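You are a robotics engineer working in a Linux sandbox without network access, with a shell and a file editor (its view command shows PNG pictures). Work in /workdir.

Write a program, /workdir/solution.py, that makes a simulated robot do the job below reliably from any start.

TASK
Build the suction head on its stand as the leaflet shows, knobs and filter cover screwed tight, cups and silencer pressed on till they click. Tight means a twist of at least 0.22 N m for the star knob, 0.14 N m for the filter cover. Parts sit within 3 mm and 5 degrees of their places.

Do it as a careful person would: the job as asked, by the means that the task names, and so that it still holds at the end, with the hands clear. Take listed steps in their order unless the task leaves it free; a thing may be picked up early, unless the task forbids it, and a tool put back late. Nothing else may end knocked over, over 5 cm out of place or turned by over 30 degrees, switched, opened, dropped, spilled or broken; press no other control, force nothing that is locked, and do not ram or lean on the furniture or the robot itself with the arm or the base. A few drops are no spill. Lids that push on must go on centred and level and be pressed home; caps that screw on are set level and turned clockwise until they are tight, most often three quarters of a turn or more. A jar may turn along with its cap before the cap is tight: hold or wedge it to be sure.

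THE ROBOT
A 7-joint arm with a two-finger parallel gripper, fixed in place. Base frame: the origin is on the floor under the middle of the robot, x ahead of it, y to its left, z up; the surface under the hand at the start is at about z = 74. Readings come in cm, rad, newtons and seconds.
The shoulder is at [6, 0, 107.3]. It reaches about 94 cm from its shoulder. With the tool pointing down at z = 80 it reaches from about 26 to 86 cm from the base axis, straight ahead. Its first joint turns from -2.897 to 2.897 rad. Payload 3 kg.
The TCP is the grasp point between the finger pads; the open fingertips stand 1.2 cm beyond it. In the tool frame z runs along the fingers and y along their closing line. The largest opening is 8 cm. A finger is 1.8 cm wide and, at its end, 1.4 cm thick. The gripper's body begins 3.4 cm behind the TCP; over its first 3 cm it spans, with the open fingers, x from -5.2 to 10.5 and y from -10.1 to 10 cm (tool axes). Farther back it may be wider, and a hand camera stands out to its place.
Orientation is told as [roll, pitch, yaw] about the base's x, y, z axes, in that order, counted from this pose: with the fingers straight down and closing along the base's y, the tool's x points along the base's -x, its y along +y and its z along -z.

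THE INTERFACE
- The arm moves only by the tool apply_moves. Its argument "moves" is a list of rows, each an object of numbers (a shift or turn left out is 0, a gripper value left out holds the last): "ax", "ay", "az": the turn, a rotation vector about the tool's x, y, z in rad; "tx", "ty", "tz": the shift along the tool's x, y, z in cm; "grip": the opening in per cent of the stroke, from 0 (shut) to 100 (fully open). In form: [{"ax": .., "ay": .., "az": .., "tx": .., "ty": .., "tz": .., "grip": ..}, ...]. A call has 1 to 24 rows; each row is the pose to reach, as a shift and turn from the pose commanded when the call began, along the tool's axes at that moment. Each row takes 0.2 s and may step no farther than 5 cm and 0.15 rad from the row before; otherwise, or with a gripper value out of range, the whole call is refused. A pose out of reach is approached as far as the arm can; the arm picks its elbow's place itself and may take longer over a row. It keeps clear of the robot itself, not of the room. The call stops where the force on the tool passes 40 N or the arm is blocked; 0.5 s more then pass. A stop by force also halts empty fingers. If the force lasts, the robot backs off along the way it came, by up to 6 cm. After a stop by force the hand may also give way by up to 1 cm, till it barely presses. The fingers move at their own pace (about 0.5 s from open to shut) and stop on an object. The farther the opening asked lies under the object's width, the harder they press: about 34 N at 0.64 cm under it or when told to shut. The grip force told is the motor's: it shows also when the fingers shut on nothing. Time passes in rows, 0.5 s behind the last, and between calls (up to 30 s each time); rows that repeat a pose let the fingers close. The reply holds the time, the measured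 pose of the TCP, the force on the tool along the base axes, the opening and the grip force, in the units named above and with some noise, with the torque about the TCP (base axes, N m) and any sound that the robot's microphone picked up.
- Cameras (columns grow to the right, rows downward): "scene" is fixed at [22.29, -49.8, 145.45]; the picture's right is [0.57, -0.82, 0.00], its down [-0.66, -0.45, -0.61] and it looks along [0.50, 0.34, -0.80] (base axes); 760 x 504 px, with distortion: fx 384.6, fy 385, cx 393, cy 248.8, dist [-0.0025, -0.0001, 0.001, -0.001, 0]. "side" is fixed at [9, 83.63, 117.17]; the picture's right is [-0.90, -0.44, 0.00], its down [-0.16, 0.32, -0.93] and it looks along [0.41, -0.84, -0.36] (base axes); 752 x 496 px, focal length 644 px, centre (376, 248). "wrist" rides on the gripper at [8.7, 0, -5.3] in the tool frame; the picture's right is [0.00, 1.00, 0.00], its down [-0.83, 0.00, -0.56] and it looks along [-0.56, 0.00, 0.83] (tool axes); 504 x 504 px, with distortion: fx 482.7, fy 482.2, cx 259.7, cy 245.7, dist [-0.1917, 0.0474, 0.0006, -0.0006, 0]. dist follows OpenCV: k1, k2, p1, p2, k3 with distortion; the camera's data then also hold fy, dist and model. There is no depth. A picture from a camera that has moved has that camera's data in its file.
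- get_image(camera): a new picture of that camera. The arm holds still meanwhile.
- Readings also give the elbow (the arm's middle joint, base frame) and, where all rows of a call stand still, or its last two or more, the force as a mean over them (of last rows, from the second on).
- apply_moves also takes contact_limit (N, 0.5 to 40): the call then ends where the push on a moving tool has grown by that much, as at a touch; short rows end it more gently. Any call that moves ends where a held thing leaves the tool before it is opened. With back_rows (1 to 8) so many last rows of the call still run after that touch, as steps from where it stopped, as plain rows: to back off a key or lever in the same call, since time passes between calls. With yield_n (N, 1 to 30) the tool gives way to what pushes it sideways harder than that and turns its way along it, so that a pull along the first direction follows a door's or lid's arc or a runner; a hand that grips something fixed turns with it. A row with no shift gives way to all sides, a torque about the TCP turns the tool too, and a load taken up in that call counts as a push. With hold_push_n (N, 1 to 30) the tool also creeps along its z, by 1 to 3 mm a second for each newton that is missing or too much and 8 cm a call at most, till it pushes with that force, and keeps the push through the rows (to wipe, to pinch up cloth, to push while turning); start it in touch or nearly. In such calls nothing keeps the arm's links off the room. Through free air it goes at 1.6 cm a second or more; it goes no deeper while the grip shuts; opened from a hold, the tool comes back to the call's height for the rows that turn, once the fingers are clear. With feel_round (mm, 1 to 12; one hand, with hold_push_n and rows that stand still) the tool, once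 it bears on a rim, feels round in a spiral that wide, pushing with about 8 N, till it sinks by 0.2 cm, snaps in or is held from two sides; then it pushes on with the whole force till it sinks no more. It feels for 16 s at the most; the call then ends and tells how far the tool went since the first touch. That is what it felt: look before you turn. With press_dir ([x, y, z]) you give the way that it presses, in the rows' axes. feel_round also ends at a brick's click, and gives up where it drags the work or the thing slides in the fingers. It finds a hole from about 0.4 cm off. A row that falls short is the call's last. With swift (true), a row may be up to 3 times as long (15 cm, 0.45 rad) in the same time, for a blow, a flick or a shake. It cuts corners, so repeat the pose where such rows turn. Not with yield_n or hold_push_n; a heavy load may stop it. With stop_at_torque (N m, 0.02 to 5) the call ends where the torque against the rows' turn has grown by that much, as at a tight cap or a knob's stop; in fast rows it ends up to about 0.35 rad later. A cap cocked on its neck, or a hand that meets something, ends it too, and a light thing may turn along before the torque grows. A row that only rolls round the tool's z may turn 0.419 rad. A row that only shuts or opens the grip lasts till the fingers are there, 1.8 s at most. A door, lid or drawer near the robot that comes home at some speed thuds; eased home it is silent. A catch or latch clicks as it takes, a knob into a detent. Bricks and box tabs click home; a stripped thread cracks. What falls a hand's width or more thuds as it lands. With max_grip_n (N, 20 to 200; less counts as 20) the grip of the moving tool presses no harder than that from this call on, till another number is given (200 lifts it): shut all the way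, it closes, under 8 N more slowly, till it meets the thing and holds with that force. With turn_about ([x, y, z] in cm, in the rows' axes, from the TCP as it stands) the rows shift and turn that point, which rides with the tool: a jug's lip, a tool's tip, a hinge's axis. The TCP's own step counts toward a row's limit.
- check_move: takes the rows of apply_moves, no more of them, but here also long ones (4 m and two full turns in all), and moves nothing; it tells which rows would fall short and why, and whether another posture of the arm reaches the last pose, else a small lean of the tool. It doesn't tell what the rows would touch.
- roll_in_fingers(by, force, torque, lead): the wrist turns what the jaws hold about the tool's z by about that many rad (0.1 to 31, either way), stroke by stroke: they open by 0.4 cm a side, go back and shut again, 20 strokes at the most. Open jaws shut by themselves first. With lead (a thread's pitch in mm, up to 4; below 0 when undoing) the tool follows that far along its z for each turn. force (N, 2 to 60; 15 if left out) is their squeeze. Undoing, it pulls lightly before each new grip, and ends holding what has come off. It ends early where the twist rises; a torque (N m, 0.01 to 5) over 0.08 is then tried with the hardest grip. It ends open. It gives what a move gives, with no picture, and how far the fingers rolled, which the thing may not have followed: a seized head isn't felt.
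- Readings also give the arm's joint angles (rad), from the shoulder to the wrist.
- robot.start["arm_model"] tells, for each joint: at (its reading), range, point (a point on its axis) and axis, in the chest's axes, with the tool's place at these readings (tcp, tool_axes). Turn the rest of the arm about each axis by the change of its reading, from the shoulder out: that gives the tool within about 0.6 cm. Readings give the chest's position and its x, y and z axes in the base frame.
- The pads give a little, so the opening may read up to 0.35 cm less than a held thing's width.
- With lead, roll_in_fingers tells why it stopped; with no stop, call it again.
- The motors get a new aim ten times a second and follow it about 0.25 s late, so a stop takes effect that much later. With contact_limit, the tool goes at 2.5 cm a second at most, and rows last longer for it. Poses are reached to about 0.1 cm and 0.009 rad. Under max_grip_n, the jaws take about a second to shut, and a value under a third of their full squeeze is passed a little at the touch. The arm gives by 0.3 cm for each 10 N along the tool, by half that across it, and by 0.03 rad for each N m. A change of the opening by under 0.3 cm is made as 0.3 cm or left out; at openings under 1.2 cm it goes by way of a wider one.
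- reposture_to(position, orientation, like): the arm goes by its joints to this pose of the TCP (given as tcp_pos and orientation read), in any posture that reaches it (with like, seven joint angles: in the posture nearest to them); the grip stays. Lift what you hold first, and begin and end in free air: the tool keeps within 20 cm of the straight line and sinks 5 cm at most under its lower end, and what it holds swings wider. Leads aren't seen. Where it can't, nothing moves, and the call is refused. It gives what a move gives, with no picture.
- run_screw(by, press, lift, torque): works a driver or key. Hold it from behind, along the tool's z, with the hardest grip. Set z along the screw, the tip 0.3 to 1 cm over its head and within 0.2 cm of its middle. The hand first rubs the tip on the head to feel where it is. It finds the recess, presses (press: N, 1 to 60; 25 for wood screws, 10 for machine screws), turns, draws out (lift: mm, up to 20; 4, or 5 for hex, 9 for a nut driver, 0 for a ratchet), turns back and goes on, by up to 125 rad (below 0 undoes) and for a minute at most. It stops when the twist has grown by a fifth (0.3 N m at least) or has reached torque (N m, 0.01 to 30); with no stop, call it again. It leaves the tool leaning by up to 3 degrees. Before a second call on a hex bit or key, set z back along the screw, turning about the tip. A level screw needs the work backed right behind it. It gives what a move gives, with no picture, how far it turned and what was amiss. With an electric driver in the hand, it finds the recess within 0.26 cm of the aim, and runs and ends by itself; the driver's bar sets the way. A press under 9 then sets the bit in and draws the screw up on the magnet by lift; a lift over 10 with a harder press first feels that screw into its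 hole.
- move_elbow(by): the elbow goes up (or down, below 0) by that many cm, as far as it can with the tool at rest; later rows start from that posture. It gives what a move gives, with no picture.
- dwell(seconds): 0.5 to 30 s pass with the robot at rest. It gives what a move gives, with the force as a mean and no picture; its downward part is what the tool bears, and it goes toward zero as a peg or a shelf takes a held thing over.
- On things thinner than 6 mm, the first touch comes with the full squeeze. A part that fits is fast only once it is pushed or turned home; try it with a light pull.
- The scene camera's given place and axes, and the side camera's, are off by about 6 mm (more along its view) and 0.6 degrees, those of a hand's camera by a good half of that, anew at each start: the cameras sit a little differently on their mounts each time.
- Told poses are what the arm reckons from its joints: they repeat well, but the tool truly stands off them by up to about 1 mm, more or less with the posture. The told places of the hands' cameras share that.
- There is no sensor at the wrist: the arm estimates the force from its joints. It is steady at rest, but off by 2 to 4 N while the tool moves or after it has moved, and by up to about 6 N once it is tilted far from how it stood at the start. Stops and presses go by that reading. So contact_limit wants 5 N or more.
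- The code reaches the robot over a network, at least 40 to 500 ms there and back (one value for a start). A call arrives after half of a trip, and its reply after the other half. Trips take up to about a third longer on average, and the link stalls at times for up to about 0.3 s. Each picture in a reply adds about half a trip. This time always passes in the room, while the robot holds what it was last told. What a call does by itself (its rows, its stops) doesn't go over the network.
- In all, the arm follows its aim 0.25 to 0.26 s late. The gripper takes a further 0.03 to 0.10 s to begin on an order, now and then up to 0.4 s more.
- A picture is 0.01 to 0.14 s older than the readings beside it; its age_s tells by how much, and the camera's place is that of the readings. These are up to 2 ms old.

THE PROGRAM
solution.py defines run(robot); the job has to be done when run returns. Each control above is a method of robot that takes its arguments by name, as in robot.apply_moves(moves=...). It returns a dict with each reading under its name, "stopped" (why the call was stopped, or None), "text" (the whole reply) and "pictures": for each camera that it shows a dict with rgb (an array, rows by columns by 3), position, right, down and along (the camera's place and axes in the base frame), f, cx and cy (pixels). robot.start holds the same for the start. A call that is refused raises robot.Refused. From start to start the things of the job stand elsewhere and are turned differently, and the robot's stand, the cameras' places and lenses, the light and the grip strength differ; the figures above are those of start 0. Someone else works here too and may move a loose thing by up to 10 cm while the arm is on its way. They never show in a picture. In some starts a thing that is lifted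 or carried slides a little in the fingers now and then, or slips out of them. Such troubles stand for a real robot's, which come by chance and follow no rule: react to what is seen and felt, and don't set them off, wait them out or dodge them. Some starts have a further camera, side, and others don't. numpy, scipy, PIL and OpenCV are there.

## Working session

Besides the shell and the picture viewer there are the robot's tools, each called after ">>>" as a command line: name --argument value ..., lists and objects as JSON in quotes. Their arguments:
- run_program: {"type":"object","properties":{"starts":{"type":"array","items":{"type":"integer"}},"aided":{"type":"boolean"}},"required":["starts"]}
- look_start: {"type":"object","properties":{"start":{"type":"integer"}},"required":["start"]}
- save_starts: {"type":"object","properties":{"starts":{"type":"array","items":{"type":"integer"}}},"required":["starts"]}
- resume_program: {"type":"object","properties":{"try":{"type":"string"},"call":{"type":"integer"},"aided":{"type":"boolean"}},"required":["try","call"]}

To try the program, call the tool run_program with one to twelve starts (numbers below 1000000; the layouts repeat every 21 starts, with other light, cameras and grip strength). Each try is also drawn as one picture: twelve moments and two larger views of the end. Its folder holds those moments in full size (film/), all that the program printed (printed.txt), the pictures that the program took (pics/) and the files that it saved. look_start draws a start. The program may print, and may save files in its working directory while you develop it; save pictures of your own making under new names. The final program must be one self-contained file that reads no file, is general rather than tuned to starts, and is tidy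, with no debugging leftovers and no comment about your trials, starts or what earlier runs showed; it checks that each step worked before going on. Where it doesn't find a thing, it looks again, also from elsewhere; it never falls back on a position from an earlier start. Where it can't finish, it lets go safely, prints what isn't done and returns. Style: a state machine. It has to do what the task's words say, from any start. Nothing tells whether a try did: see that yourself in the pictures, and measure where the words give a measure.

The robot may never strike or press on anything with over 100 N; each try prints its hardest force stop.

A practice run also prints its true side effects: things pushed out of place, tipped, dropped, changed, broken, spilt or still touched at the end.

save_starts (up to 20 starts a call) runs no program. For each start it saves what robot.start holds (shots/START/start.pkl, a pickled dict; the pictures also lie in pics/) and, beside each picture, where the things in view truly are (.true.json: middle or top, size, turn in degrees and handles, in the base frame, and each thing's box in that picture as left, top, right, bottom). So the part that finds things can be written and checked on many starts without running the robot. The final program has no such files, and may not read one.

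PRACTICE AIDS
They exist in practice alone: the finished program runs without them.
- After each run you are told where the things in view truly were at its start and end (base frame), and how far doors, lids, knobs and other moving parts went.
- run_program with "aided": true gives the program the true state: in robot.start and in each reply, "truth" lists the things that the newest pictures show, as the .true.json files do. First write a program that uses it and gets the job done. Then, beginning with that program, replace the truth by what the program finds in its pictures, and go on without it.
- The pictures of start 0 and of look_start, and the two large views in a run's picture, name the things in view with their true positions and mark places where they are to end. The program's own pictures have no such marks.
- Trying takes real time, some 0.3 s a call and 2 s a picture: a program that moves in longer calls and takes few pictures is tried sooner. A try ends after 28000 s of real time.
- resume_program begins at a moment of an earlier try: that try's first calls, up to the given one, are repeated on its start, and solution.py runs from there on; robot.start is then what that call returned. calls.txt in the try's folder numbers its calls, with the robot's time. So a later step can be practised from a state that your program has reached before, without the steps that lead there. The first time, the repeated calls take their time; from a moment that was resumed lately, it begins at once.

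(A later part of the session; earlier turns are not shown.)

```bash
cd /workdir; cat src/g_job.py
```

```text
# ---------------------------------------------------------------- the job

CRUISE = TALLEST + 3.0          # height of the TCP over the table while the room is not known
THREAD_PITCH = 0.125
STROKE = 4.4                    # rad that the wrist turns a threaded part at a time
MOST_SETBACKS = 10              # for one seat
MOST_MOVES = 30


def carried_along(tool, before, after):
    """The tool pose that keeps to a part when that goes from one pose to another, with no needless twist."""
    R = turn_onto(before.pose.axis, after.pose.axis)
    if before.kind is ARM:
        twist = wrap(bearing(after.pose.inv.R @ R @ before.pose.R[:, 0]), np.pi)
        R = turn(-twist * after.pose.axis) @ R
    return tool.turned_about(before.middle, R).shifted(after.middle - before.middle)


class Job:
    """The state machine. Each state does one step, checks it, and returns the next state."""

    def __init__(self, robot):
        self.robot = robot
        self.arm = Arm(robot)
        self.planner = Planner(self.arm)
        self.seats = seats_in_order()
        self.mount, self.white = Pose(), None
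        self.stand = self.bench = self.strategy = None
        self.views = []
        self.move = self.held = self.way_out = self.tool = None
        self.setbacks, self.moves = collections.Counter(), collections.Counter()
        self.surveys = self.tries = self.misses = 0
        self.rescued = False

    def run(self):
        state = self.find_stand
        while state:
            try:
                state = state()
            except Exception as trouble:
                print(f"Setback in {state.__name__}: {trouble}")
                if state == self.give_up:
                    break
                self.setbacks[self.seat] += 1
                state = self.recover if self.setbacks[self.seat] < MOST_SETBACKS else self.give_up
        undone = [seat.kind.name for seat in self.seats if not seat.done]
        print("Not done: " + ", ".join(undone) if undone else "The suction head is built.")

    # ------------------------------------------------------------ means that the states share

    @property
    def seat(self):
        return next((seat for seat in self.seats if not seat.done), None)

    @property
    def loaded(self):
        """Whether the part that was taken is still between the fingers in any way."""
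        return bool(self.held) and self.arm.width > 0.2 and self.arm.squeeze > 3.0

    @property
    def holding(self):
        """Whether it is held as it should be."""
        return self.loaded and self.held.kind.fills(self.arm.width)

    def room(self):
        return self.bench.room() if self.bench else Room(TABLE_HEIGHT)

    def picture(self):
        picture = self.robot.get_image(camera="wrist")["pictures"]["wrist"]
        return View(picture, self.mount, self.white, Thing(fingers(round(self.arm.width, 1)), self.arm.pose))

    def travel(self, goal, opening=None):
        """Goes to goal through free air, and sets the fingers on the way."""
        way = self.planner.route(self.room(), goal, max(self.arm.width, opening or 0.0), self.held)
        if way is None:
            raise Setback("there is no clear way")
        self.way_out = None
        arrived = self.arm.follow(way, opening)
        if self.held and not self.holding:
            raise Setback(f"the {self.held.kind.name} has slipped out")
        if not arrived:
            raise Setback(f"the arm fell short ({self.arm.stopped})")
        self.arm.aim = self.arm.pose

    def look(self, target, distance, swing=0.0, lean=0.3, lowest=CRUISE, past=()):
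        """Adds a view of target; swing turns the camera off the direction from the robot's shoulder."""
        room, yaw = self.room(), bearing(target - self.planner.kinematics.shoulder) + swing
        goal = self.planner.viewpoint(room, target, distance, yaw, lean, room.level + lowest, past)
        if goal and self.planner.route(room, goal, FULL_OPENING):
            self.travel(goal, FULL_OPENING)
            self.views.append(self.picture())

    def rise(self):
        self.arm.shift(UP * max(0.0, TABLE_HEIGHT + CRUISE - self.arm.pose.p[2]))

    def withdraw(self):
        if self.way_out:
            self.arm.line(Pose(self.arm.aim.R, self.way_out.p), 1.5)
        self.way_out = None

    def let_go(self):
        self.arm.grip(loose_opening(self.held.kind))
        self.held = None

    def miss(self, why):
        """The setback of not getting at the chosen part."""
        self.bench.missed.append(self.move.part)
        return Setback(why)

    def blockers(self, *left_out):
        return [thing for thing in [self.stand, *self.bench.fitted, *self.bench.loose] if thing not in left_out]

    def seen_at(self, seat, height, views):
        """How much the views look like a seat's part at that height, however it is turned."""
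        part, shifts = self.bench.seated(seat, height), flat(lattice(0.15, 0.05))
        views, blockers = best_views(views, part.middle, 4), self.blockers(seat.part, self.bench.carrier(seat))
        yaws = np.arange(0.0, seat.kind.period, 0.12) if seat.kind is KNOB else [0.0]
        return max(slid(part.at(part.pose @ Pose(turn_z(yaw))), views, shifts, blockers)[0] for yaw in yaws)

    def sighted(self, seat, views):
        """The same for the part at any stage of being fastened."""
        return max(self.seen_at(seat, height, views) for height in {seat.rest, seat.home})

    def accept(self, seat, views):
        """Notes that a seat's part has come to rest in it."""
        part = self.bench.seated(seat, seat.rest)
        seat.part = relocated(part, best_views(views, part.middle, 4), 0.3)[1] if seat.kind is ARM else part
        seat.done = not seat.fastened

    def over_seat(self, seat, height, opening):
        """The clearest tool pose that points straight down at that height over a seat."""
        top, room = self.bench.seated(seat, height).pose.p, self.room()
        tools = [Pose(tool_axes(bearing(self.stand.pose.R[:, 0]) + yaw), top) for yaw in np.arange(12) * np.pi / 6]
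        options = [(self.planner.awkwardness(tool), [(tool.back(0.5), opening, None)], tool) for tool in tools]
        for slack in (0.0, 0.25):
            for tool in self.planner.workable(room, options, slack):
                return tool
        raise Setback(f"the hand can't get at the {seat.kind.name}")

    # ------------------------------------------------------------ states: finding things

    def find_stand(self):
        self.rise()
        cameras = [name for name in self.robot.start["pictures"] if name != "wrist"]
        guesses = [stand_guess(View(self.robot.get_image(camera=name)["pictures"][name])) for name in cameras]
        spots = [pose.p for score, pose in sorted(guesses, key=first, reverse=True) if score > 0.3]
        spots += [reach * heading(angle) + TABLE_HEIGHT * UP
                  for reach in (58, 42, 72) for angle in (0.7, 0.3, -0.1, 1.1, -0.5, -0.9)]
        for spot in spots:
            self.views = []
            self.look(spot + 5.0 * UP, 36.0)
            for score, pose in map(stand_guess, self.views):
                if score > 0.36:
                    self.stand = Thing(STAND, pose)
                    return self.survey
        raise Setback("the stand is nowhere to be seen")

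    def survey(self):
        """Looks the table over from above, a little differently each time."""
        self.views, shift = [], 4.0 * np.sin(2.4 * self.surveys)
        for row, x in enumerate((-13.0, 3.0, 19.0)):
            for y in np.linspace(-48.0, 48.0, 6)[::(-1) ** row]:
                self.look(self.stand.pose([x + 0.5 * shift, y + shift, 0.0]), 40.0, swing=0.12 * shift)
        self.surveys += 1
        if len(self.views) < 6:
            raise Setback("the table can't be looked over")
        if self.bench is None:
            self.adjust(0.4)
            self.bench = Bench(self.stand, self.views, self.seats)
        return self.circle_stand

    def adjust(self, height_spread):
        near = [view for view in self.views if view.shows(self.stand.pose([[0.0, 0.0, BEAM_TOP]]))[0]]
        if len(near) < 2:
            raise Setback("too few views show the stand")
        self.stand, self.mount = calibrate(self.stand, near, height_spread)
        self.white = table_colour(self.stand, near)
        for view in self.views:
            view.pose, view.photo = view.told @ self.mount, Photo(view.photo.rgb, self.white)

    def circle_stand(self):
        facing = bearing(self.stand.pose.R[:, 0]) - bearing(self.stand.pose.p - self.planner.kinematics.shoulder)
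        looks = ((0, 5, -1.2, 0.45), (-3, 3, 0.0, -0.2), (0, 5, 1.2, 0.15), (0, 5, 2.2, 0.6), (3, 3, np.pi, -0.1))
        facing += 0.4 * np.sin(2.4 * (self.surveys - 1))
        for x, z, swing, lean in looks:
            self.look(self.stand.pose([x, 0.0, z]), 28.0, facing + swing, lean, lowest=16.0)
        return self.study if self.strategy else self.touch_stand

    def touch_stand(self):
        """Feels how high the beam is, which pins down the camera's place on the hand as well."""
        self.adjust(0.4)
        tools = [Pose(self.stand.pose.R @ tool_axes(yaw), self.stand.pose([0.0, 5.6, BEAM_TOP + FINGERTIP]))
                 for yaw in (np.pi / 2, -np.pi / 2)]
        tool = min(tools, key=self.planner.awkwardness)
        self.travel(tool.back(5.0), 0.0)
        self.way_out = self.arm.aim
        if not self.arm.land(tool, (2.5, 1.0, -1.0), 6.0, slow=0.06):
            raise Setback("the beam is not where it seemed to be")
        self.stand = self.stand.shifted(UP * (self.arm.pose.p[2] - tool.p[2]))
        self.withdraw()
        self.adjust(0.01)
        self.bench = Bench(self.stand, self.views, self.seats)
        self.strategy = Strategy(self.planner, self.bench)
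        return self.study

    def study(self):
        """Finds the parts in the views, with a closer look at those that are in doubt."""
        seat = self.seat
        sighted = self.sighted(seat, self.views) if seat and self.moves[seat] else 0.0
        if seat and sighted < 0.2:
            seat.part, seat.turned = None, 0.0
        self.bench.study(self.views)
        doubts = self.bench.doubts[:8]
        for spot, swing in itertools.product(sorted(doubts, key=bearing), (-0.8, 0.8)):
            self.look(spot, 22.0, swing, lean=0.1, lowest=10.0, past=[self.stand, *self.bench.fitted])
        if doubts:
            self.bench.study(self.views)
        if sighted > LEAST_LIKENESS and not seat.part and self.bench.lacks(seat.kind):
            self.accept(seat, self.views)
        self.views, self.rescued = [], False
        complete = not any(self.bench.lacks(seat.kind) for seat in self.seats)
        return self.choose if complete or self.surveys >= 3 else self.survey

    # ------------------------------------------------------------ states: moving a part

    def choose(self):
        seat = self.seat
        if seat is None:
            return self.inspect
        self.moves[seat] += 1
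        if self.moves[seat] > MOST_MOVES:
            return self.give_up
        self.planner.whim = 0.6 * self.setbacks[seat] + 0.3 * max(0, self.moves[seat] - 4)
        if seat.part:
            return self.screw if seat.twist else self.press
        self.move = None if self.rescued else self.strategy.rescue()
        self.rescued = self.move is None
        self.move = self.move or self.strategy.toward(seat)
        if self.move is None:
            raise Setback(f"no {seat.kind.name} is in sight and within reach")
        return self.approach

    def approach(self):
        """Comes close to the part and looks whether it is still there; at a second try it is felt for anyway."""
        grip = self.move.grip
        self.travel(grip.standoff, grip.opening)
        view, blockers = self.picture(), self.blockers(self.move.part)
        if view.shows(grip.part.edges(view.pose.p)[0], blockers).mean() > 0.35:
            score, part = relocated(grip.part, [view], 0.7, blockers)
            if score > LEAST_LIKENESS:
                self.move.grip = replace(grip, part=part, tool=carried_along(grip.tool, grip.part, part))
            elif not self.bench.times_missed(self.move.part):
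                raise self.miss(f"the {part.kind.name} is not where it was")
        return self.reach_in

    def reach_in(self):
        grip = self.move.grip
        self.way_out = grip.standoff
        self.arm.line(self.way_out)
        self.arm.creep(grip.tool, grip.out, (3.5, 1.5, 0.0), 7.0)
        if gap(self.arm.pose, grip.tool) > 0.5:
            raise self.miss(f"the fingers met something on the way to the {grip.part.kind.name}")
        return self.drag if isinstance(grip, Drag) else self.grasp

    def drag(self):
        """Bears lightly on a part and draws it along the table."""
        arm = self.arm
        bearing_down = dict(hold_push_n=5.0, press_dir=list(-UP @ arm.aim.R))
        if arm.follow([arm.aim] * 8, **bearing_down):
            arm.shift(self.move.grip.pull, 0.35, **bearing_down)
        stuck = arm.stopped
        arm.shift(0.5 * UP)
        self.way_out = arm.aim.shifted(STANDOFF * self.move.grip.out)
        if stuck:
            raise Setback(f"the {self.move.part.kind.name} has stuck")
        self.withdraw()
        return self.survey

    def grasp(self):
        grip = self.move.grip
        self.arm.grip(0.0)
        self.held = centred(grip.part.placed(self.arm.pose.inv))
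        if not self.holding:
            self.held = None
            self.arm.grip(grip.opening)
            raise self.miss(f"the fingers did not get the {grip.part.kind.name} right")
        self.bench.loose.remove(self.move.part)
        self.arm.shift(0.15 * UP)
        self.withdraw()
        if not self.holding:
            raise Setback(f"the {self.held.kind.name} has slipped out")
        return self.carry if self.move.seat else self.park

    def look_at_load(self, view):
        """Finds out how the part sits in the fingers by now."""
        score, self.held = in_hand(self.held, self.arm.pose, view)
        if score < 0.1:
            raise Setback(f"the {self.held.kind.name} sits badly in the fingers")

    def park(self):
        """Sets the held part down on the table."""
        move = self.move
        spot = move.grip.held.placed(move.down).middle * [1, 1, 0] + self.bench.level * UP
        tool = setting_down(self.held, move.down.R, spot)
        self.travel(tool.shifted(HOVER * UP))
        self.arm.land(tool, (1.2, -0.4), 5.0)
        if not self.holding:
            raise Setback(f"the {self.held.kind.name} has slipped out")
        part = settled(self.held.placed(self.arm.pose), move.tilt, self.bench.level)
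        self.let_go()
        self.way_out = self.arm.aim.back(STANDOFF)
        self.withdraw()
        view = self.picture()
        score, part = relocated(part, [view], 2.5)
        if score < LEAST_LIKENESS + 0.08:
            raise Setback(f"the {part.kind.name} did not stay as it was set down")
        self.bench.loose.append(part if move.tilt % 180 else right_way_round(part, [view]))
        return self.choose

    def carry(self):
        seat = self.move.seat
        rise = seat.entry - seat.rest + HOVER
        tool = self.planner.fitting(self.room(), self.held, self.bench.seated(seat, seat.rest).pose, rise)
        if tool is None:
            raise Setback(f"the {seat.kind.name} can't be fitted as it is held")
        self.travel(tool.shifted(rise * UP))
        self.tries = self.misses = 0
        return self.align

    def align(self):
        """Brings the held part right over its seat by a picture of both; after a miss it aims a little aside."""
        seat, view = self.move.seat, self.picture()
        self.look_at_load(view)
        load = self.held.placed(self.arm.pose)
        carrier = self.bench.carrier(seat)
        loose = carrier.shape is ARM.shape
        carrier = fit(carrier, [view], [0.1, 0.1, 0.005, 1e-4, 1e-4, 0.04 if loose else 1e-4],
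                      (10, 5, 3, 2) if loose else (5, 3, 2), self.blockers(carrier) + [load])
        if seat.carrier:
            seat.carrier.part = carrier
        aside = 0.05 * self.misses * heading(2.4 * self.misses)
        target = Part(seat.kind, carrier.pose @ Pose(p=aside + [seat.x, seat.y, seat.rest]))
        self.tool = carried_along(self.arm.pose, load, target)
        self.way_out = self.tool.shifted((seat.entry - seat.rest + HOVER) * UP)
        self.tries += 1
        if self.tries > 8 or abs(lean_on(self.held)) > MOST_FITTING_LEAN + 0.15:
            raise Setback(f"the {seat.kind.name} does not go on as it is held")
        far = gap(self.arm.pose, self.way_out) > 1.0
        self.arm.line(self.way_out, 1.5)
        return self.align if far else self.insert

    def insert(self):
        """Lowers the part into its seat. A cross arm that meets something swivels in the grip, so it is looked at."""
        seat, arm = self.move.seat, self.arm
        depth, target = seat.entry - seat.rest, self.tool(self.held.pose.p)

        def height():
            return (arm.pose(self.held.pose.p) - target)[2]

        arm.heard, allowed = "", 0.45 if seat.kind is ARM else min(0.5 * depth, 0.3)
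        arm.creep(self.tool, UP, (depth + 1.5, depth + 0.8, depth + 0.25, -0.2), 6.0, self.held.pose.p)
        if self.holding and seat.kind is ARM:
            self.look_at_load(self.picture())
        elif self.holding and height() > allowed:
            arm.follow([arm.aim] * 3, hold_push_n=8.0, feel_round=4.0, press_dir=list(-UP @ arm.aim.R))
            if height() > allowed:
                arm.shift(-height() * UP, 0.15, contact_limit=8.0)
        if not self.holding:
            raise Setback(f"the {seat.kind.name} has slipped out")
        if height() > allowed:
            self.misses += 1
            self.withdraw()
            return self.align
        return self.release

    def release(self):
        """Lets go of the part and looks whether it sits in its place."""
        seat = self.move.seat
        self.let_go()
        self.withdraw()
        views = [self.picture()]
        if self.seen_at(seat, seat.rest, views) < 0.3:
            raise Setback(f"the {seat.kind.name} is not in its place")
        self.accept(seat, views)
        if seat.clicks and "snap" in self.arm.heard:
            self.finish(seat)
        return self.choose

    # ------------------------------------------------------------ states: fastening

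    def finish(self, seat):
        seat.part, seat.done = self.bench.seated(seat, seat.home), True

    def screw(self):
        """Turns a part clockwise until two strokes have found it tight; a second go begins by loosening it."""
        seat, arm = self.seat, self.arm
        opening = loose_opening(seat.kind)
        top = self.bench.seated(seat, seat.rest).pose([0.0, 0.0, seat.kind.hold + 0.2])
        start = Pose(tool_axes(bearing(top - self.planner.kinematics.shoulder) + 3.05), top)
        self.travel(start.back(4.5), opening)
        self.way_out, idle, tight = arm.aim, [], 0
        for loosen in [seat.turned > 0] + [False] * 24:
            tool = start.back(-min(seat.turned * THREAD_PITCH / (2 * np.pi), seat.rest - seat.home))
            idle.append(arm.moment[2])
            arm.aim = arm.pose
            if not arm.line(tool, 0.5, contact_limit=8.0):
                raise Setback(f"the fingers met something at the {seat.kind.name}")
            idle.append(arm.moment[2])
            if loosen:
                arm.roll(tool, 0.0, STROKE)
                arm.grip(0.0)
                arm.roll(tool, STROKE, 0.0)
            arm.grip(0.0)
            if not seat.kind.fills(arm.width):
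                arm.grip(opening)
                raise Setback(f"the {seat.kind.name} is not in its place")
            free = arm.roll(tool, 0.0, STROKE, 0.2, hold_push_n=4.0, stop_at_torque=seat.twist + 0.1)
            tight = 0 if free else tight + self.tighten(np.mean(idle) + seat.twist)
            arm.grip(opening)
            idle.append(arm.moment[2])
            stroke = (bearing(tool.R[:, 1]) - bearing(arm.pose.R[:, 1]) + 0.5) % (2 * np.pi) - 0.5
            seat.turned += stroke - STROKE * loosen
            if tight == 2:
                return self.check_screw
            arm.roll(tool, stroke, 0.0)
        raise Setback(f"the {seat.kind.name} does not get tight")

    def tighten(self, reading):
        """Turns on in small steps; tells whether the torque has grown well past that reading."""
        twists, most = [], -np.inf
        while len(twists) < 16 and most < reading + 0.22:
            self.arm.follow([self.arm.aim @ Pose(turn_z(0.035))] * 2)
            twists.append(self.arm.moment[2])
            most = max(most, np.mean(twists[-4:])) if len(twists) >= 4 else most
        return most > reading + 0.12

    def check_screw(self):
        """Makes sure that the part has gone down its thread, rather than jammed on it."""
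        seat = self.seat
        self.withdraw()
        if seat.turned / (2 * np.pi) < 0.7 * (seat.rest - seat.home) / THREAD_PITCH:
            views = [self.picture()]
            if self.seen_at(seat, seat.home, views) < self.seen_at(seat, seat.rest, views):
                raise Setback(f"the {seat.kind.name} has jammed")
        self.finish(seat)
        return self.choose

    def press(self):
        """Presses a part on with the shut fingertips until it clicks, or is felt to be home already."""
        seat = self.seat
        tool = self.over_seat(seat, seat.rest + seat.kind.shape.corners[:, 2].max() + FINGERTIP, 0.0)
        self.travel(tool.back(2.5), 0.0)
        self.way_out, self.arm.heard = self.arm.aim, ""
        for force in (24.0, 33.0):
            if "snap" not in self.arm.heard:
                self.arm.line(tool.back(0.8), 0.5)
                self.arm.creep(tool, UP, (0.4, -2.0), force)
        depth = (tool.p - self.arm.pose.p)[2]
        self.withdraw()
        if "snap" not in self.arm.heard and not 0.08 < depth < 0.6:
            raise Setback(f"the {seat.kind.name} did not click")
        self.finish(seat)
        return self.choose

    # ------------------------------------------------------------ states: ending and starting over

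    def inspect(self):
        """Looks whether the parts that hold all the others are still in their places."""
        self.views = []
        for swing in (-1.0, 0.0, 1.0):
            self.look(self.stand.pose([0.0, 0.0, 11.0]), 32.0, swing, lean=0.0, lowest=24.0)
        for seat in self.seats:
            if seat.fastened and self.views and self.seen_at(seat, seat.home, self.views) < 0.2:
                seat.done = False
                raise Setback(f"the {seat.kind.name} is no longer in its place")
        return None

    def recover(self):
        """Backs away, puts back what it holds, and has a fresh look."""
        self.withdraw()
        if self.held:
            self.arm.grip(0.0)
        self.unwind()
        if self.loaded:
            self.put_back()
        self.held = None
        return self.survey if self.stand else self.find_stand

    def unwind(self):
        """Rises and takes an easy posture, if the arm has come into another one."""
        if np.abs(self.planner.postures([self.arm.pose])[0] - self.arm.joints).max() > 1.2:
            self.rise()
            yaw = bearing(self.arm.pose.p)
            home = Pose(tool_axes(yaw), 50.0 * heading(yaw) + (TABLE_HEIGHT + CRUISE + 10.0) * UP)
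            self.arm.reposture(home, self.planner.postures([home])[0][0])

    def put_back(self):
        """Sets the held part down where it was taken."""
        grip = self.move.grip
        self.travel(grip.standoff)
        self.way_out = self.arm.aim
        self.arm.creep(grip.tool, grip.out, (3.5, 1.5, 0.0), 5.0)
        self.let_go()
        self.withdraw()

    def give_up(self):
        """Leaves the hand empty and clear of everything."""
        self.withdraw()
        if self.loaded:
            try:
                self.put_back()
            except Setback:
                self.way_out = self.arm.aim
                self.arm.shift((self.bench.level - self.arm.aim.p[2]) * UP, 0.5, contact_limit=5.0)
                self.let_go()
                self.withdraw()
        return None


def run(robot):
    Job(robot).run()
```

```bash
cd /workdir; cat src/f_plan.py
```

```text
# ---------------------------------------------------------------- keeping clear

STANDOFF = 7.5
HOVER = 3.0
PICK_LEANS = (0.0, 0.15, -0.15, 0.3, -0.3, -0.42, -0.48, -0.53, 0.45, 0.6, 0.75, 0.85, 0.92)
TOUCH_LEANS = PICK_LEANS + (0.97, 1.04, 1.12, 1.2)
MOST_FITTING_LEAN = 0.35
MOST_BAR_SWING = 0.75           # rad by which a held cross arm may point aside, so that the camera sees enough of it
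MOST_SKEW = 0.8                 # rad off square at which closing pads still swing a slender part into line
SLENDER = (SPRING, EJECTOR, FILTER, SILENCER)


@functools.lru_cache(200)
def hand_rims(opening):
    """Points along the hand's edges, in the tool frame."""
    return np.vstack([points for box in fingers(opening).solids for points in (box.corners, box.lines[0])]
                     + [points for box in HAND_BODY.solids for points in (box.corners, box.lines[0][::3])])


class Room:
    """What is in the hand's way: the table, the boards on it, and a cloud of points on everything else."""

    FAR = 3.0

    def __init__(self, level, boards=(), cloud=np.zeros((0, 3))):
        self.level, self.boards, self.cloud = level, boards, cloud

    def near(self, point, radius=32.0):
        near = np.hypot(self.cloud[:, 0] - point[0], self.cloud[:, 1] - point[1]) < radius
        return Room(self.level, [board for board in self.boards if board.off_board(point) < radius], self.cloud[near])

    def headroom(self, points):
        """How far the lowest of points lies above the table or a board."""
        heights = points[:, 2] - self.level
        low = heights < heights.min() + BOARD_TOP
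        for board in self.boards:
            over = board.off_board(points[low]) < 0.2
            if over.any():
                heights = np.append(heights, points[low][over, 2].min() - self.level - BOARD_TOP)
        return heights.min()

    def gap_to(self, part):
        return part.shape.nearest(part.pose.inv(self.cloud), self.FAR)

    def clearance(self, pose, opening, load=None):
        """The least gap in cm between the room and the hand, with its load (a part in the tool frame)."""
        opening = round(opening, 1)
        least = min(self.FAR, self.headroom(pose(hand_rims(opening))) + 0.3)
        local = pose.inv(self.cloud)
        for shape in (fingers(opening), HAND_BODY):
            least = min(least, shape.nearest(local, least))
        if load:
            lowest = self.headroom((pose @ load.pose)(load.shape.corners))
            least = min(least, 0.4 + min(lowest, load.shape.nearest(load.pose.inv(local), least)))
        return least

    def arm_clearance(self, points, axes):
        """The same for the wrist and forearm, from the joints' points and axes."""
        elbow, wrist, last = points[3], points[5], points[6]
        balls = [wrist, last, wrist + 7.0 * axes[5], wrist - 7.0 * axes[5], *np.linspace(elbow, wrist, 5)[:-1]]
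        high = self.cloud[self.cloud[:, 2] > min(ball[2] for ball in balls) - 10.0]
        return min(np.linalg.norm(high - ball, axis=1).min(initial=ball[2] - self.level) for ball in balls) - 6.5


def centred(held):
    """A part in the tool frame after the pads have closed on it."""
    contact = pinch(held)
    pose = held.pose.turned_about(contact, turn_onto(held.pose.axis, held.pose.axis * [1, 0, 1]))
    return held.at(pose.shifted([0.0, -contact[1], 0.0]))


@dataclass
class Grip:
    """A way to take a part; the hand comes and goes at slant to its own axis."""

    part: Part
    tool: Pose
    opening: float
    slant: float = 0.0

    def held(self):
        return centred(self.part.placed(self.tool.inv))

    @property
    def out(self):
        return self.tool.R @ [np.sin(self.slant), 0.0, -np.cos(self.slant)]

    @property
    def standoff(self):
        return self.tool.shifted(STANDOFF * self.out)

    @property
    def way(self):
        poses = [self.tool.shifted(distance * self.out + 0.15 * UP) for distance in (2.0, 4.5, STANDOFF)]
        closing = [(self.tool, opening, None) for opening in (self.opening, self.part.kind.width)]
        return closing + [(pose, self.opening, self.held) for pose in poses]

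    def depths(self):
        """For each mm of the part's band, how far it lies inside the rim of the pads; the deepest first."""
        held, kind = self.held, self.part.kind
        x, _, z = (pinch(held) + np.outer(np.arange(*kind.band, 0.1) + 0.05 - kind.hold, held.pose.axis)).T
        return np.sort(np.min([0.75 - np.abs(x), z + 0.7, FINGERTIP - 0.1 - z], axis=0))[::-1]

    @property
    def bite(self):
        """Above 0 if the pads bear on enough of the part."""
        return self.depths[4]

    @property
    def play(self):
        """How far the open hand stays from the part itself."""
        own = self.tool.inv(np.vstack([self.part.skin() - distance * self.out for distance in (0.0, 1.0, 2.0)]))
        return min(HAND_BODY.distance(own).min(), fingers(self.opening).distance(own).min())


def lean_on(held):
    """The tool's lean when the held part is upright."""
    return np.arctan2(held.pose.axis[0], -held.pose.axis[2])


def loose_opening(kind):
    return kind.width + 0.8


def styled_grip(part, post, room, side, yaw, roll, lean, along, across, margin, slant):
    """A grip with the hand clear of the table: (cost, grip).

    side and yaw count from the part's axis and roll is about it; along and across shift the TCP;
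    margin is the play of each finger."""
    kind, axis = part.kind, part.pose.axis
    yaw += side + bearing(axis)
    R = turn(roll * (heading(yaw) if part.standing else axis)) @ tool_axes(yaw, lean)
    skew, foot, opening = abs(axis @ R[:, 1]), part.pose([post, 0.0, 0.0]), round(kind.width + 2 * margin, 1)
    tool = Pose(R, foot + (kind.hold + along) * axis + across * np.cross(R[:, 1], axis))
    tool = tool.shifted(UP * max(0.0, 0.15 - room.headroom(tool(hand_rims(opening)))))
    nearest = foot + axis * (axis @ (tool.p - foot))
    grip = Grip(part, tool.shifted(R[:, 1] * (R[:, 1] @ (nearest - tool.p))), opening, slant)
    shallow = max(0.0, 1.0 - 0.1 * (grip.depths > 0).sum())
    return 0.8 * abs(along) + abs(across + slant) + 2.0 * (shallow + abs(0.7 - margin) + abs(R[2, 1]) + skew), grip


def handles(part):
    """The part with each end that may count as its top, and each place at which it can be taken."""
    ends = [end for end in (part, part.flipped()) if end.pose.axis[2] > -0.99] if part.kind.two_way else [part]
    return list(itertools.product(ends, part.kind.posts))


def plain_grips(part, room):
    """The usual ways to close the pads on a part: (cost, grip)."""
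    if part.standing:
        turns, alongs = [(side, 0.0) for side in np.arange(24) * np.pi / 12], (0.0, 0.3)
    else:
        turns, alongs = itertools.product((0.0, np.pi), (0.0, 0.25, -0.25)), (0.0, 0.3, 0.6, -0.5)
    styles = itertools.product(turns, handles(part), PICK_LEANS, alongs, (0.7, 0.4))
    return [styled_grip(end, post, room, side, 0.0, roll, lean, along, 0.0, margin, 0.0)
            for (side, roll), (end, post), lean, along, margin in styles]


@dataclass
class Drag(Grip):
    """A way to set the shut fingertips on top of a part and to drag it along the table by pull."""

    pull: np.ndarray = None

    @property
    def way(self):
        load, poses = self.part.placed(self.tool.inv), [self.tool.shifted(step / 5 * self.pull) for step in range(6)]
        off = [(pose.shifted(distance * self.out), 0.0, None)
               for distance in (2.0, 4.5, STANDOFF) for pose in (poses[-1], poses[0])]
        return [(self.tool, 0.0, None)] + [(pose, 0.0, load) for pose in poses[1:]] + off


def touches(part, room, across):
    """Tool poses with the shut fingertips' lowest edge on a part's top, across it if asked: (cost, pose, lean)."""
    skin, along, found = part.skin(), heading(bearing(part.pose.axis)), []
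    ridge = skin[skin[:, 2] > skin[:, 2].max() - 0.08]
    spare = max(0.5 * np.ptp(ridge @ along) - 0.4, 0.0)
    for yaw, lean, shift in itertools.product(np.arange(48) * np.pi / 24, TOUCH_LEANS, {0.0, spare, -spare}):
        R, spot = tool_axes(yaw, lean), ridge.mean(0) + shift * (heading(yaw) if part.standing else along)
        tool = Pose(R, spot + 0.1 * UP - R @ [-0.9 * np.sign(lean), 0.0, FINGERTIP])
        clearance = 0.0 if across and abs(heading(yaw) @ along) < 0.35 else room.clearance(tool, 0.0)
        if clearance > 0.05:
            found.append((abs(lean) + abs(shift) + 6.0 * max(0.0, 0.5 - clearance), tool, lean))
    return found


def settled(part, tilt, level):
    """A part after it has come to rest at that tilt."""
    axis = np.cos(np.radians(tilt)) * UP + np.sin(np.radians(tilt)) * heading(bearing(part.pose.axis))
    return resting(part.kind, turn_onto(part.pose.axis, axis) @ part.pose.R, part.middle, level)


def rest(held, tilt):
    """The best lean of the tool for setting the held part down at that tilt: (cost, lean), or None."""
    return resting_lean(held.kind, round(lean_on(held), 2), *held.pose.p[[0, 2]].round(2), tilt)


@functools.lru_cache(4000)
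def resting_lean(kind, upright, x, z, tilt):
    """A part may be let go a little off its tilt; one that is to lie on its side may even be a little head down."""
    held = Part(kind, Pose(tool_axes(0.0, upright).T, [x, 0.0, z]))
    sole = kind.shape.corners[kind.shape.corners[:, 2] < 0.01, 1].max()
    under = 0.4 * np.arctan2(sole, kind.shape.middle[2]) if tilt == 0 else 0.4
    over = max(under, np.radians(108 - tilt)) if tilt else under
    offs = np.concatenate([np.arange(0.0, over, 0.03), -np.arange(0.03, under, 0.03)])
    for off, way in itertools.product(sorted(offs, key=abs), (1, -1)):
        lean = upright + way * (np.radians(tilt) + off)
        if abs(lean) < 1.2:
            tool = setting_down(held, tool_axes(0.0, lean), np.zeros(3))
            if tool(hand_rims(FULL_OPENING))[:, 2].min() > 0.1:
                return 1.5 * abs(off) / under, lean
    return None


def setting_down(held, R, spot):
    """The tool pose with axes R at which the held part touches the table at spot."""
    return resting(held.kind, R @ held.pose.R, spot, spot[2]).pose @ held.pose.inv


class Planner:
    """Finds tool poses and ways that the arm reaches and that keep clear of a room."""

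    def __init__(self, arm):
        self.arm = arm
        self.kinematics = Kinematics(arm.robot.start)
        self.random = np.random.default_rng(0)
        self.whim = 0.0         # how much chance may add to an option's cost, so that a failure is not repeated

    def postures(self, poses, seed=None):
        """Joint angles for the poses, and how much room each leaves to the joints' ends (below 0: hardly in reach).

        A pose that is only reached with the forearm twisted round counts as just below 0."""
        R, p = np.array([pose.R for pose in poses]), np.array([pose.p for pose in poses])
        q, ease = self.eased(R, p, self.kinematics.easy_posture(R, p) if seed is None else np.array(seed))
        for twist in (2.2, -2.2) if seed is None else ():
            hard = np.flatnonzero((ease < -0.03) & (np.linalg.norm(p[:, :2], axis=1) < 65.0))
            if len(hard):
                other, spare = self.eased(R[hard], p[hard], self.kinematics.easy_posture(R[hard], p[hard], twist))
                q[hard[spare > 0.1]], ease[hard[spare > 0.1]] = other[spare > 0.1], -0.02
        return q, ease

    def eased(self, R, p, seed):
        q, reached = self.kinematics.solve(R, p, seed)
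        ease = np.minimum(q - self.kinematics.low, self.kinematics.high - q)
        ease[:, 3] += np.where(q[:, 3] < 1.5, -0.35, 0.05)
        hand = np.stack([p + R @ point for point in ([0, 0, 0], [11, 0, -6], [0, 10, -7], [0, -10, -7])], 1)
        off_trunk = np.linalg.norm((hand - self.kinematics.shoulder)[..., :2], axis=2).min(1) > 16.0
        return q, np.where(reached & off_trunk, ease.min(1) - 0.15, -1.0)

    def arm_clearance(self, room, q):
        _, _, points, axes = self.kinematics.forward(q[None])
        return room.arm_clearance(points[0], axes[0])

    def awkwardness(self, tool):
        """How far the camera is turned from facing away from the robot, in rad."""
        return abs(wrap(bearing(tool.R[:, 1]) - np.pi / 2 - bearing(tool.p - self.kinematics.shoulder)))

    def workable(self, room, options, slack=0.0):
        """Of options (cost, way, answer), the answers whose way is clear and in reach, the good ones first.

        A way is a list of (tool pose, opening, load) that begins at the tightest place; slack cuts the margins."""
        options = [(cost + self.whim * self.random.random(), way, answer) for cost, way, answer in options]
        options.sort(key=first)
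        for start in range(0, len(options), 60):
            batch, passed = options[start:start + 60], []
            q, ease = self.postures([way[i][0] for _, way, _ in batch for i in (0, -1)])
            for (cost, way, answer), joints, spare in zip(batch, q[::2], ease.reshape(-1, 2).min(1)):
                least = Room.FAR if spare > -0.4 * slack else 0.0
                for step in way:
                    least = min(least, room.clearance(*step)) if least > 0.3 - slack else least
                if least > 0.3 - slack:
                    passed.append((cost + 1.5 * max(0.0, 1.2 - least) + 2.0 * max(0.0, 0.3 - spare), joints, answer))
            passed.sort(key=first)
            yield from (answer for _, joints, answer in passed if self.arm_clearance(room, joints) > 0.5)

    def fittest(self, room, maker, styles, known):
        """The best of these grip styles and the known ones, with the least flaws first: (flaws, style, grip)."""
        tried = [maker(*style) for style in styles]
        _, ease = self.postures([pose for _, grip in tried for pose in (grip.tool, grip.standoff)])
        worst, scored = known[-1][0] if known else np.inf, []
        for style, (cost, grip), spare in zip(styles, tried, ease.reshape(-1, 2).min(1)):
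            lacks = np.maximum([0.3 - 7.0 * spare, 0.5 - 10.0 * grip.bite, 2.0 - 10.0 * grip.out[2]], 0.0)
            flaws = 0.05 * cost + lacks @ lacks
            for step in grip.way:
                flaws += max(0.0, 1.0 - 2.3 * room.clearance(*step)) ** 2 if flaws < worst else 0.0
            flaws += max(0.0, 2.0 - 7.0 * grip.play) ** 2 if flaws < worst else 0.0
            scored.append((flaws, style, grip))
        return sorted(known + scored, key=first)[:40]

    def cramped_grips(self, part, room):
        """Grips on a part that is hard to get at, bred by differential evolution from each side: (cost, grip)."""
        yaw = np.pi / 4 if part.standing else MOST_SKEW * (part.kind in SLENDER)
        roll = 0.2 * (part.kind is not ARM) if part.standing else 0.35
        low, high = np.array([[-yaw, -roll, -0.75, -2.4, -0.9, 0.25, -1.2], [yaw, roll, 1.05, 1.0, 0.9, 1.5, 1.2]])
        near, broods = room.near(part.middle, 15.0), []
        sides = np.arange(0, 2 * np.pi, np.pi / 2 if part.standing else np.pi)
        for (end, post), side in itertools.product(handles(part)[:len(part.kind.posts)], sides):
            maker = functools.partial(styled_grip, end, post, near, side)
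            broods.append((self.fittest(room, maker, self.random.uniform(low, high, (400, 7)), []), maker))
        for keep in [8] * 12 + [2] * 12 + [1] * 50:
            broods = sorted(broods, key=lambda brood: brood[0][0][0])[:keep]
            for best, maker in broods:
                a, b, c = self.random.choice([style for _, style, _ in best], (3, 80))
                styles = self.random.normal(a + self.random.uniform(0.4, 1.2, (80, 1)) * (b - c), 0.004 * (high - low))
                best[:] = self.fittest(room, maker, np.clip(styles, low, high), best)
        return [(10.0 * flaws, grip) for flaws, _, grip in broods[0][0]]

    def picks(self, room, part, price=lambda held: 0.0, cramped=False):
        """The workable grips on a part; price(held) adds to their cost, or rules them out with None."""
        options, room, slack = [], room.near(part.middle, 40.0), 0.25 * cramped
        grips = self.cramped_grips(part, room) if cramped else plain_grips(part, room.near(part.middle, 15.0))
        for cost, grip in grips:
            extra = price(grip.held) if grip.bite > -0.3 * slack else None
            if extra is not None:
                options.append((cost + extra + 0.15 * self.awkwardness(grip.tool), grip.way, grip))
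        return (grip for grip in self.workable(room, options, slack) if grip.play > 0.15)

    def fitting(self, room, held, target, rise):
        """A tool pose that holds a part at target and can come down to it from rise, or None."""
        options = []
        for yaw in np.arange(0, 2 * np.pi, np.pi if held.kind is ARM else np.pi / 12):
            tool = target @ Pose(turn_z(yaw)) @ held.pose.inv
            way = [(tool.shifted(height * UP), loose_opening(held.kind), None) for height in (0.0, rise)]
            options.append((0.3 * self.awkwardness(tool), way, tool))
        return next(self.workable(room, options), None)

    def parkings(self, room, held, tilt, spots):
        """The tool poses that set a part down at that tilt on one of spots."""
        options, found = [], rest(held, tilt)
        for (rank, spot), yaw in itertools.product(enumerate(spots if found else ()), np.arange(12) * np.pi / 6):
            tool, opening = setting_down(held, tool_axes(yaw, found[1]), spot), loose_opening(held.kind)
            way = [(tool, opening, None), (tool.back(STANDOFF), opening, None)]
            way[1:1] = [(tool.shifted(height * UP), opening, held) for height in (HOVER, STANDOFF)]
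            part = held.placed(tool)
            askew = angle_between(part.pose.axis, spot * [1, 1, 0]) if tilt % 180 else 0.0
            if room.gap_to(part) > 1.5:
                options.append((0.3 * rank + 0.6 * self.awkwardness(tool) + askew, way, tool))
        return self.workable(room, options)

    def viewpoint(self, room, target, distance, yaw, lean, lowest, blockers):
        """A tool pose near that yaw and lean from which the camera looks past the blockers at target, or None."""
        turns = sorted(itertools.product(np.arange(-12, 12) * np.pi / 12, np.arange(-0.3, 0.91, 0.15)),
                       key=lambda way: 0.4 * abs(way[0]) + abs(way[1] - lean))
        poses, around = [], target + flat(lattice(0.7, 0.7))
        for swing, tip in turns:
            R = tool_axes(yaw + swing, tip)
            p = target - R @ (LENS + distance * SIGHT_LINE)
            poses.append(Pose(R, p - R @ SIGHT_LINE * min(0.0, p[2] - lowest) / (R @ SIGHT_LINE)[2]))
        for some in (poses[:20], poses[20:]):
            for pose, q, ease in zip(some, *self.postures(some)):
                if (ease > 0.1 and not any(blocker.hides(around, pose(LENS)).any() for blocker in blockers)
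                        and min(room.clearance(pose, FULL_OPENING), self.arm_clearance(room, q)) > 2.0):
                    return pose
        return None

    def ascent(self, foot, q, height, clear):
        """A pose at that height which can be reached from foot in a clear line, with its joint angles; or None.

        The best line takes the wrist out or in if it is near the shoulder or far from it."""
        rise, out = max(0.0, height - foot.p[2]), (foot.back(21.0).p - self.kinematics.shoulder) * [1, 1, 0]
        wanting = np.clip(np.linalg.norm(out), 30.0, 58.0) - np.linalg.norm(out)
        best, across = unit(out) * np.clip(wanting, -0.5 * rise, 0.4 * rise), 0.5 * rise * np.cross(unit(out), UP)
        for aside in (best, 0.0, -foot.axis * [1, 1, 0] * min(rise, 15.0), best + across, best - across):
            top = foot.shifted(rise * UP + aside)
            if clear(between(foot, top)):
                (q_top,), (ease,) = self.postures([top], [q])
                if ease > -0.5 or not rise:
                    return top, q_top
        return None

    def route(self, room, goal, opening, load=None):
        """Poses that lead to goal: up, across by the joints, and down, as low as is clear; or None."""
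        def clear(poses):
            needs = [min(margin, 0.4 * min(gap(pose, start), gap(pose, goal)) - 0.3) for pose in poses]
            return all(need < 0 or room.clearance(pose, opening, load) > need for pose, need in zip(poses, needs))

        start, ((q_goal,), (ease,)) = self.arm.aim, self.postures([goal])
        for margin, height in itertools.product((2.5, 1.0, 0.2), room.level + np.array([0, 10, 15, 20, 25, 32, 40])):
            ends = self.ascent(start, self.arm.joints, height, clear), self.ascent(goal, q_goal, height, clear)
            if ease < -0.5 or not all(ends):
                continue
            (up, q_up), (over, q_over) = ends
            q = q_up + np.outer(np.linspace(0, 1, 120), q_over - q_up)
            R, p, _, _ = self.kinematics.forward(q)
            across, q_across = [up], []
            for i in range(1, len(q) - 1):
                if len(between(across[-1], Pose(R[i + 1], p[i + 1]))) > 1:
                    across.append(Pose(R[i], p[i]))
                    q_across.append(q[i])
            way = []
            for pose in [*across, over, goal]:
                way += between(way[-1] if way else start, pose)
            if clear(way) and all(self.arm_clearance(room, q) > 0.5 for q in q_across):
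                return way
        return None


@dataclass
class Move:
    """A part to be dragged, or taken with a grip and brought to a seat or set down at a tilt, with the tool at down."""

    part: Part
    grip: Grip
    seat: Seat = None
    tilt: float = 0.0
    down: Pose = None


def price_of_fitting(held):
    """What it costs to fit a part that is held like this, or None if that won't do."""
    lean, bar = lean_on(held), abs(bearing(held.pose.p))
    if abs(lean) <= MOST_FITTING_LEAN and (held.kind is not ARM or bar < MOST_BAR_SWING):
        return 3.0 * abs(lean) + bar * (held.kind is ARM)
    return None


def price_of_resting(tilt, held):
    """The same for setting it down at that tilt."""
    found = rest(held, tilt)
    return found and found[0] + 0.5 * abs(lean_on(held)) * (tilt == 0)


class Strategy:
    """Chooses the next move."""

    def __init__(self, planner, bench):
        self.planner, self.bench = planner, bench
        self.used = collections.Counter()       # how often each chancy means has been tried on each kind of part

    def room_without(self, part):
        return self.bench.room([other for other in self.bench.loose if other is not part])

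    def to_seat(self, part, seat):
        """The move that brings a part straight to its seat, or None."""
        room, target = self.room_without(part), self.bench.seated(seat, seat.rest).pose
        for grip in itertools.islice(self.planner.picks(room, part, price_of_fitting), 20):
            if self.planner.fitting(room, grip.held, target, seat.entry - seat.rest + HOVER):
                return Move(part, grip, seat)
        return None

    def parking(self, room, held, tilt, spots):
        """A tool pose that sets a part down so that it can be set upright from there, or None."""
        upright = functools.partial(price_of_resting, 0)
        for tool in itertools.islice(self.planner.parkings(room, held, tilt, spots), 20):
            if tilt in (0, 180) or any(self.planner.picks(room, settled(held.placed(tool), tilt, room.level), upright)):
                return tool
        return None

    def to_table(self, part, cramped=False, shun=None):
        """The move that sets a part down in the open, as near to upright as can be, or None."""
        room, spots = self.room_without(part), self.bench.parking_spots(part, shun)
        tilts = [tilt for tilt in part.kind.tilts if tilt < np.degrees(part.tilt) + 35]
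        for tilt in tilts[-1:] if cramped else tilts:
            grips = self.planner.picks(room, part, functools.partial(price_of_resting, tilt), cramped)
            for grip in itertools.islice(grips, 3):
                down = self.parking(room, grip.held, tilt, spots)
                if down:
                    return Move(part, grip, tilt=tilt, down=down)
        return None

    def drags(self, room, part, anyhow=False):
        """The workable ways to drag a part toward the open; unless anyhow, only those that don't roll or topple it."""
        if np.ptp(part.skin()[:, 2]) > 2.3 and not anyhow:
            return iter(())
        lengthwise, space, cells = not (part.standing or anyhow), self.bench.space(part), self.bench.plan.cells
        angles = np.add.outer((0.0, np.pi), (0.0, 0.5, -0.5)).ravel() if lengthwise else np.arange(12) * np.pi / 6
        pulls = [length * heading(bearing(part.pose.axis) + angle) for angle in angles for length in (5.0, 8.0)]
        gains = space[cells(part.middle + pulls)] - space[cells(part.middle)]
        options = []
        for cost, tool, lean in touches(part, room.near(part.middle, 15.0), lengthwise):
            for i, steep in itertools.product(np.flatnonzero(gains > 0.5), (0.5, 0.0)):
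                drag = Drag(part, tool, 0.0, steep * lean, pulls[i])
                options.append((cost - 0.5 * gains[i] - steep + 0.15 * self.planner.awkwardness(tool), drag.way, drag))
        return self.planner.workable(room.near(part.middle, 40.0), options, 0.25)

    def dragging(self, part, anyhow=False):
        return next((Move(part, drag) for drag in self.drags(self.room_without(part), part, anyhow)), None)

    def making_room(self, part, grips):
        """The move that takes a neighbour out of the way of one of these grips on a part, or None."""
        others = {other: Room(0.0, (), other.skin()) for other in self.bench.loose if other is not part}
        crowds = [[other for other, room in others.items() if min(room.clearance(*step) for step in grip.way) < 0.35]
                  for grip in itertools.islice(grips, 30)]
        for other in dict.fromkeys(itertools.chain(*sorted(crowds, key=len))):
            move = self.to_table(other, False, part.middle) or self.to_table(other, True, part.middle)
            if move:
                return move
        return None

    def freeing(self, parts):
        """The surest move that helps to bring one of the parts into the open, or None. Chancy means take turns."""
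        bare, picks = self.bench.room([]), self.planner.picks
        sure = (self.to_table, lambda part: self.making_room(part, picks(bare, part)))
        chancy = (lambda part: self.dragging(part) or self.making_room(part, self.drags(bare, part)),
                  lambda part: self.to_table(part, True) or self.making_room(part, picks(bare, part, cramped=True)),
                  lambda part: self.dragging(part, True))
        for move in filter(None, (means(part) for means in sure for part in parts)):
            return move
        for rank, part in sorted(itertools.product(range(len(chancy)), parts),
                                 key=lambda option: option[0] + 0.6 * self.used[option[0], option[1].kind]):
            move = chancy[rank](part)
            if move:
                self.used[rank, part.kind] += move.part is part
                return move
        return None

    def rescue(self):
        """The move that fetches a part which the finished head would shut in, or None."""
        room = self.bench.room(self.bench.finished_head())
        return self.freeing([part for part in self.bench.loose if part.kind is not ARM
                             and self.bench.stand.off_board(part.middle) < 20.0
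                             and not any(self.planner.picks(room, part))])

    def toward(self, seat):
        """The next move toward filling a seat, or None."""
        parts = sorted((part for part in self.bench.loose if part.kind is seat.kind),
                       key=lambda part: (self.bench.times_missed(part) + (part in self.bench.guesses),
                                         self.bench.stand.off_board(part.middle)))
        return next(filter(None, (self.to_seat(part, seat) for part in parts)), None) or self.freeing(parts)
```

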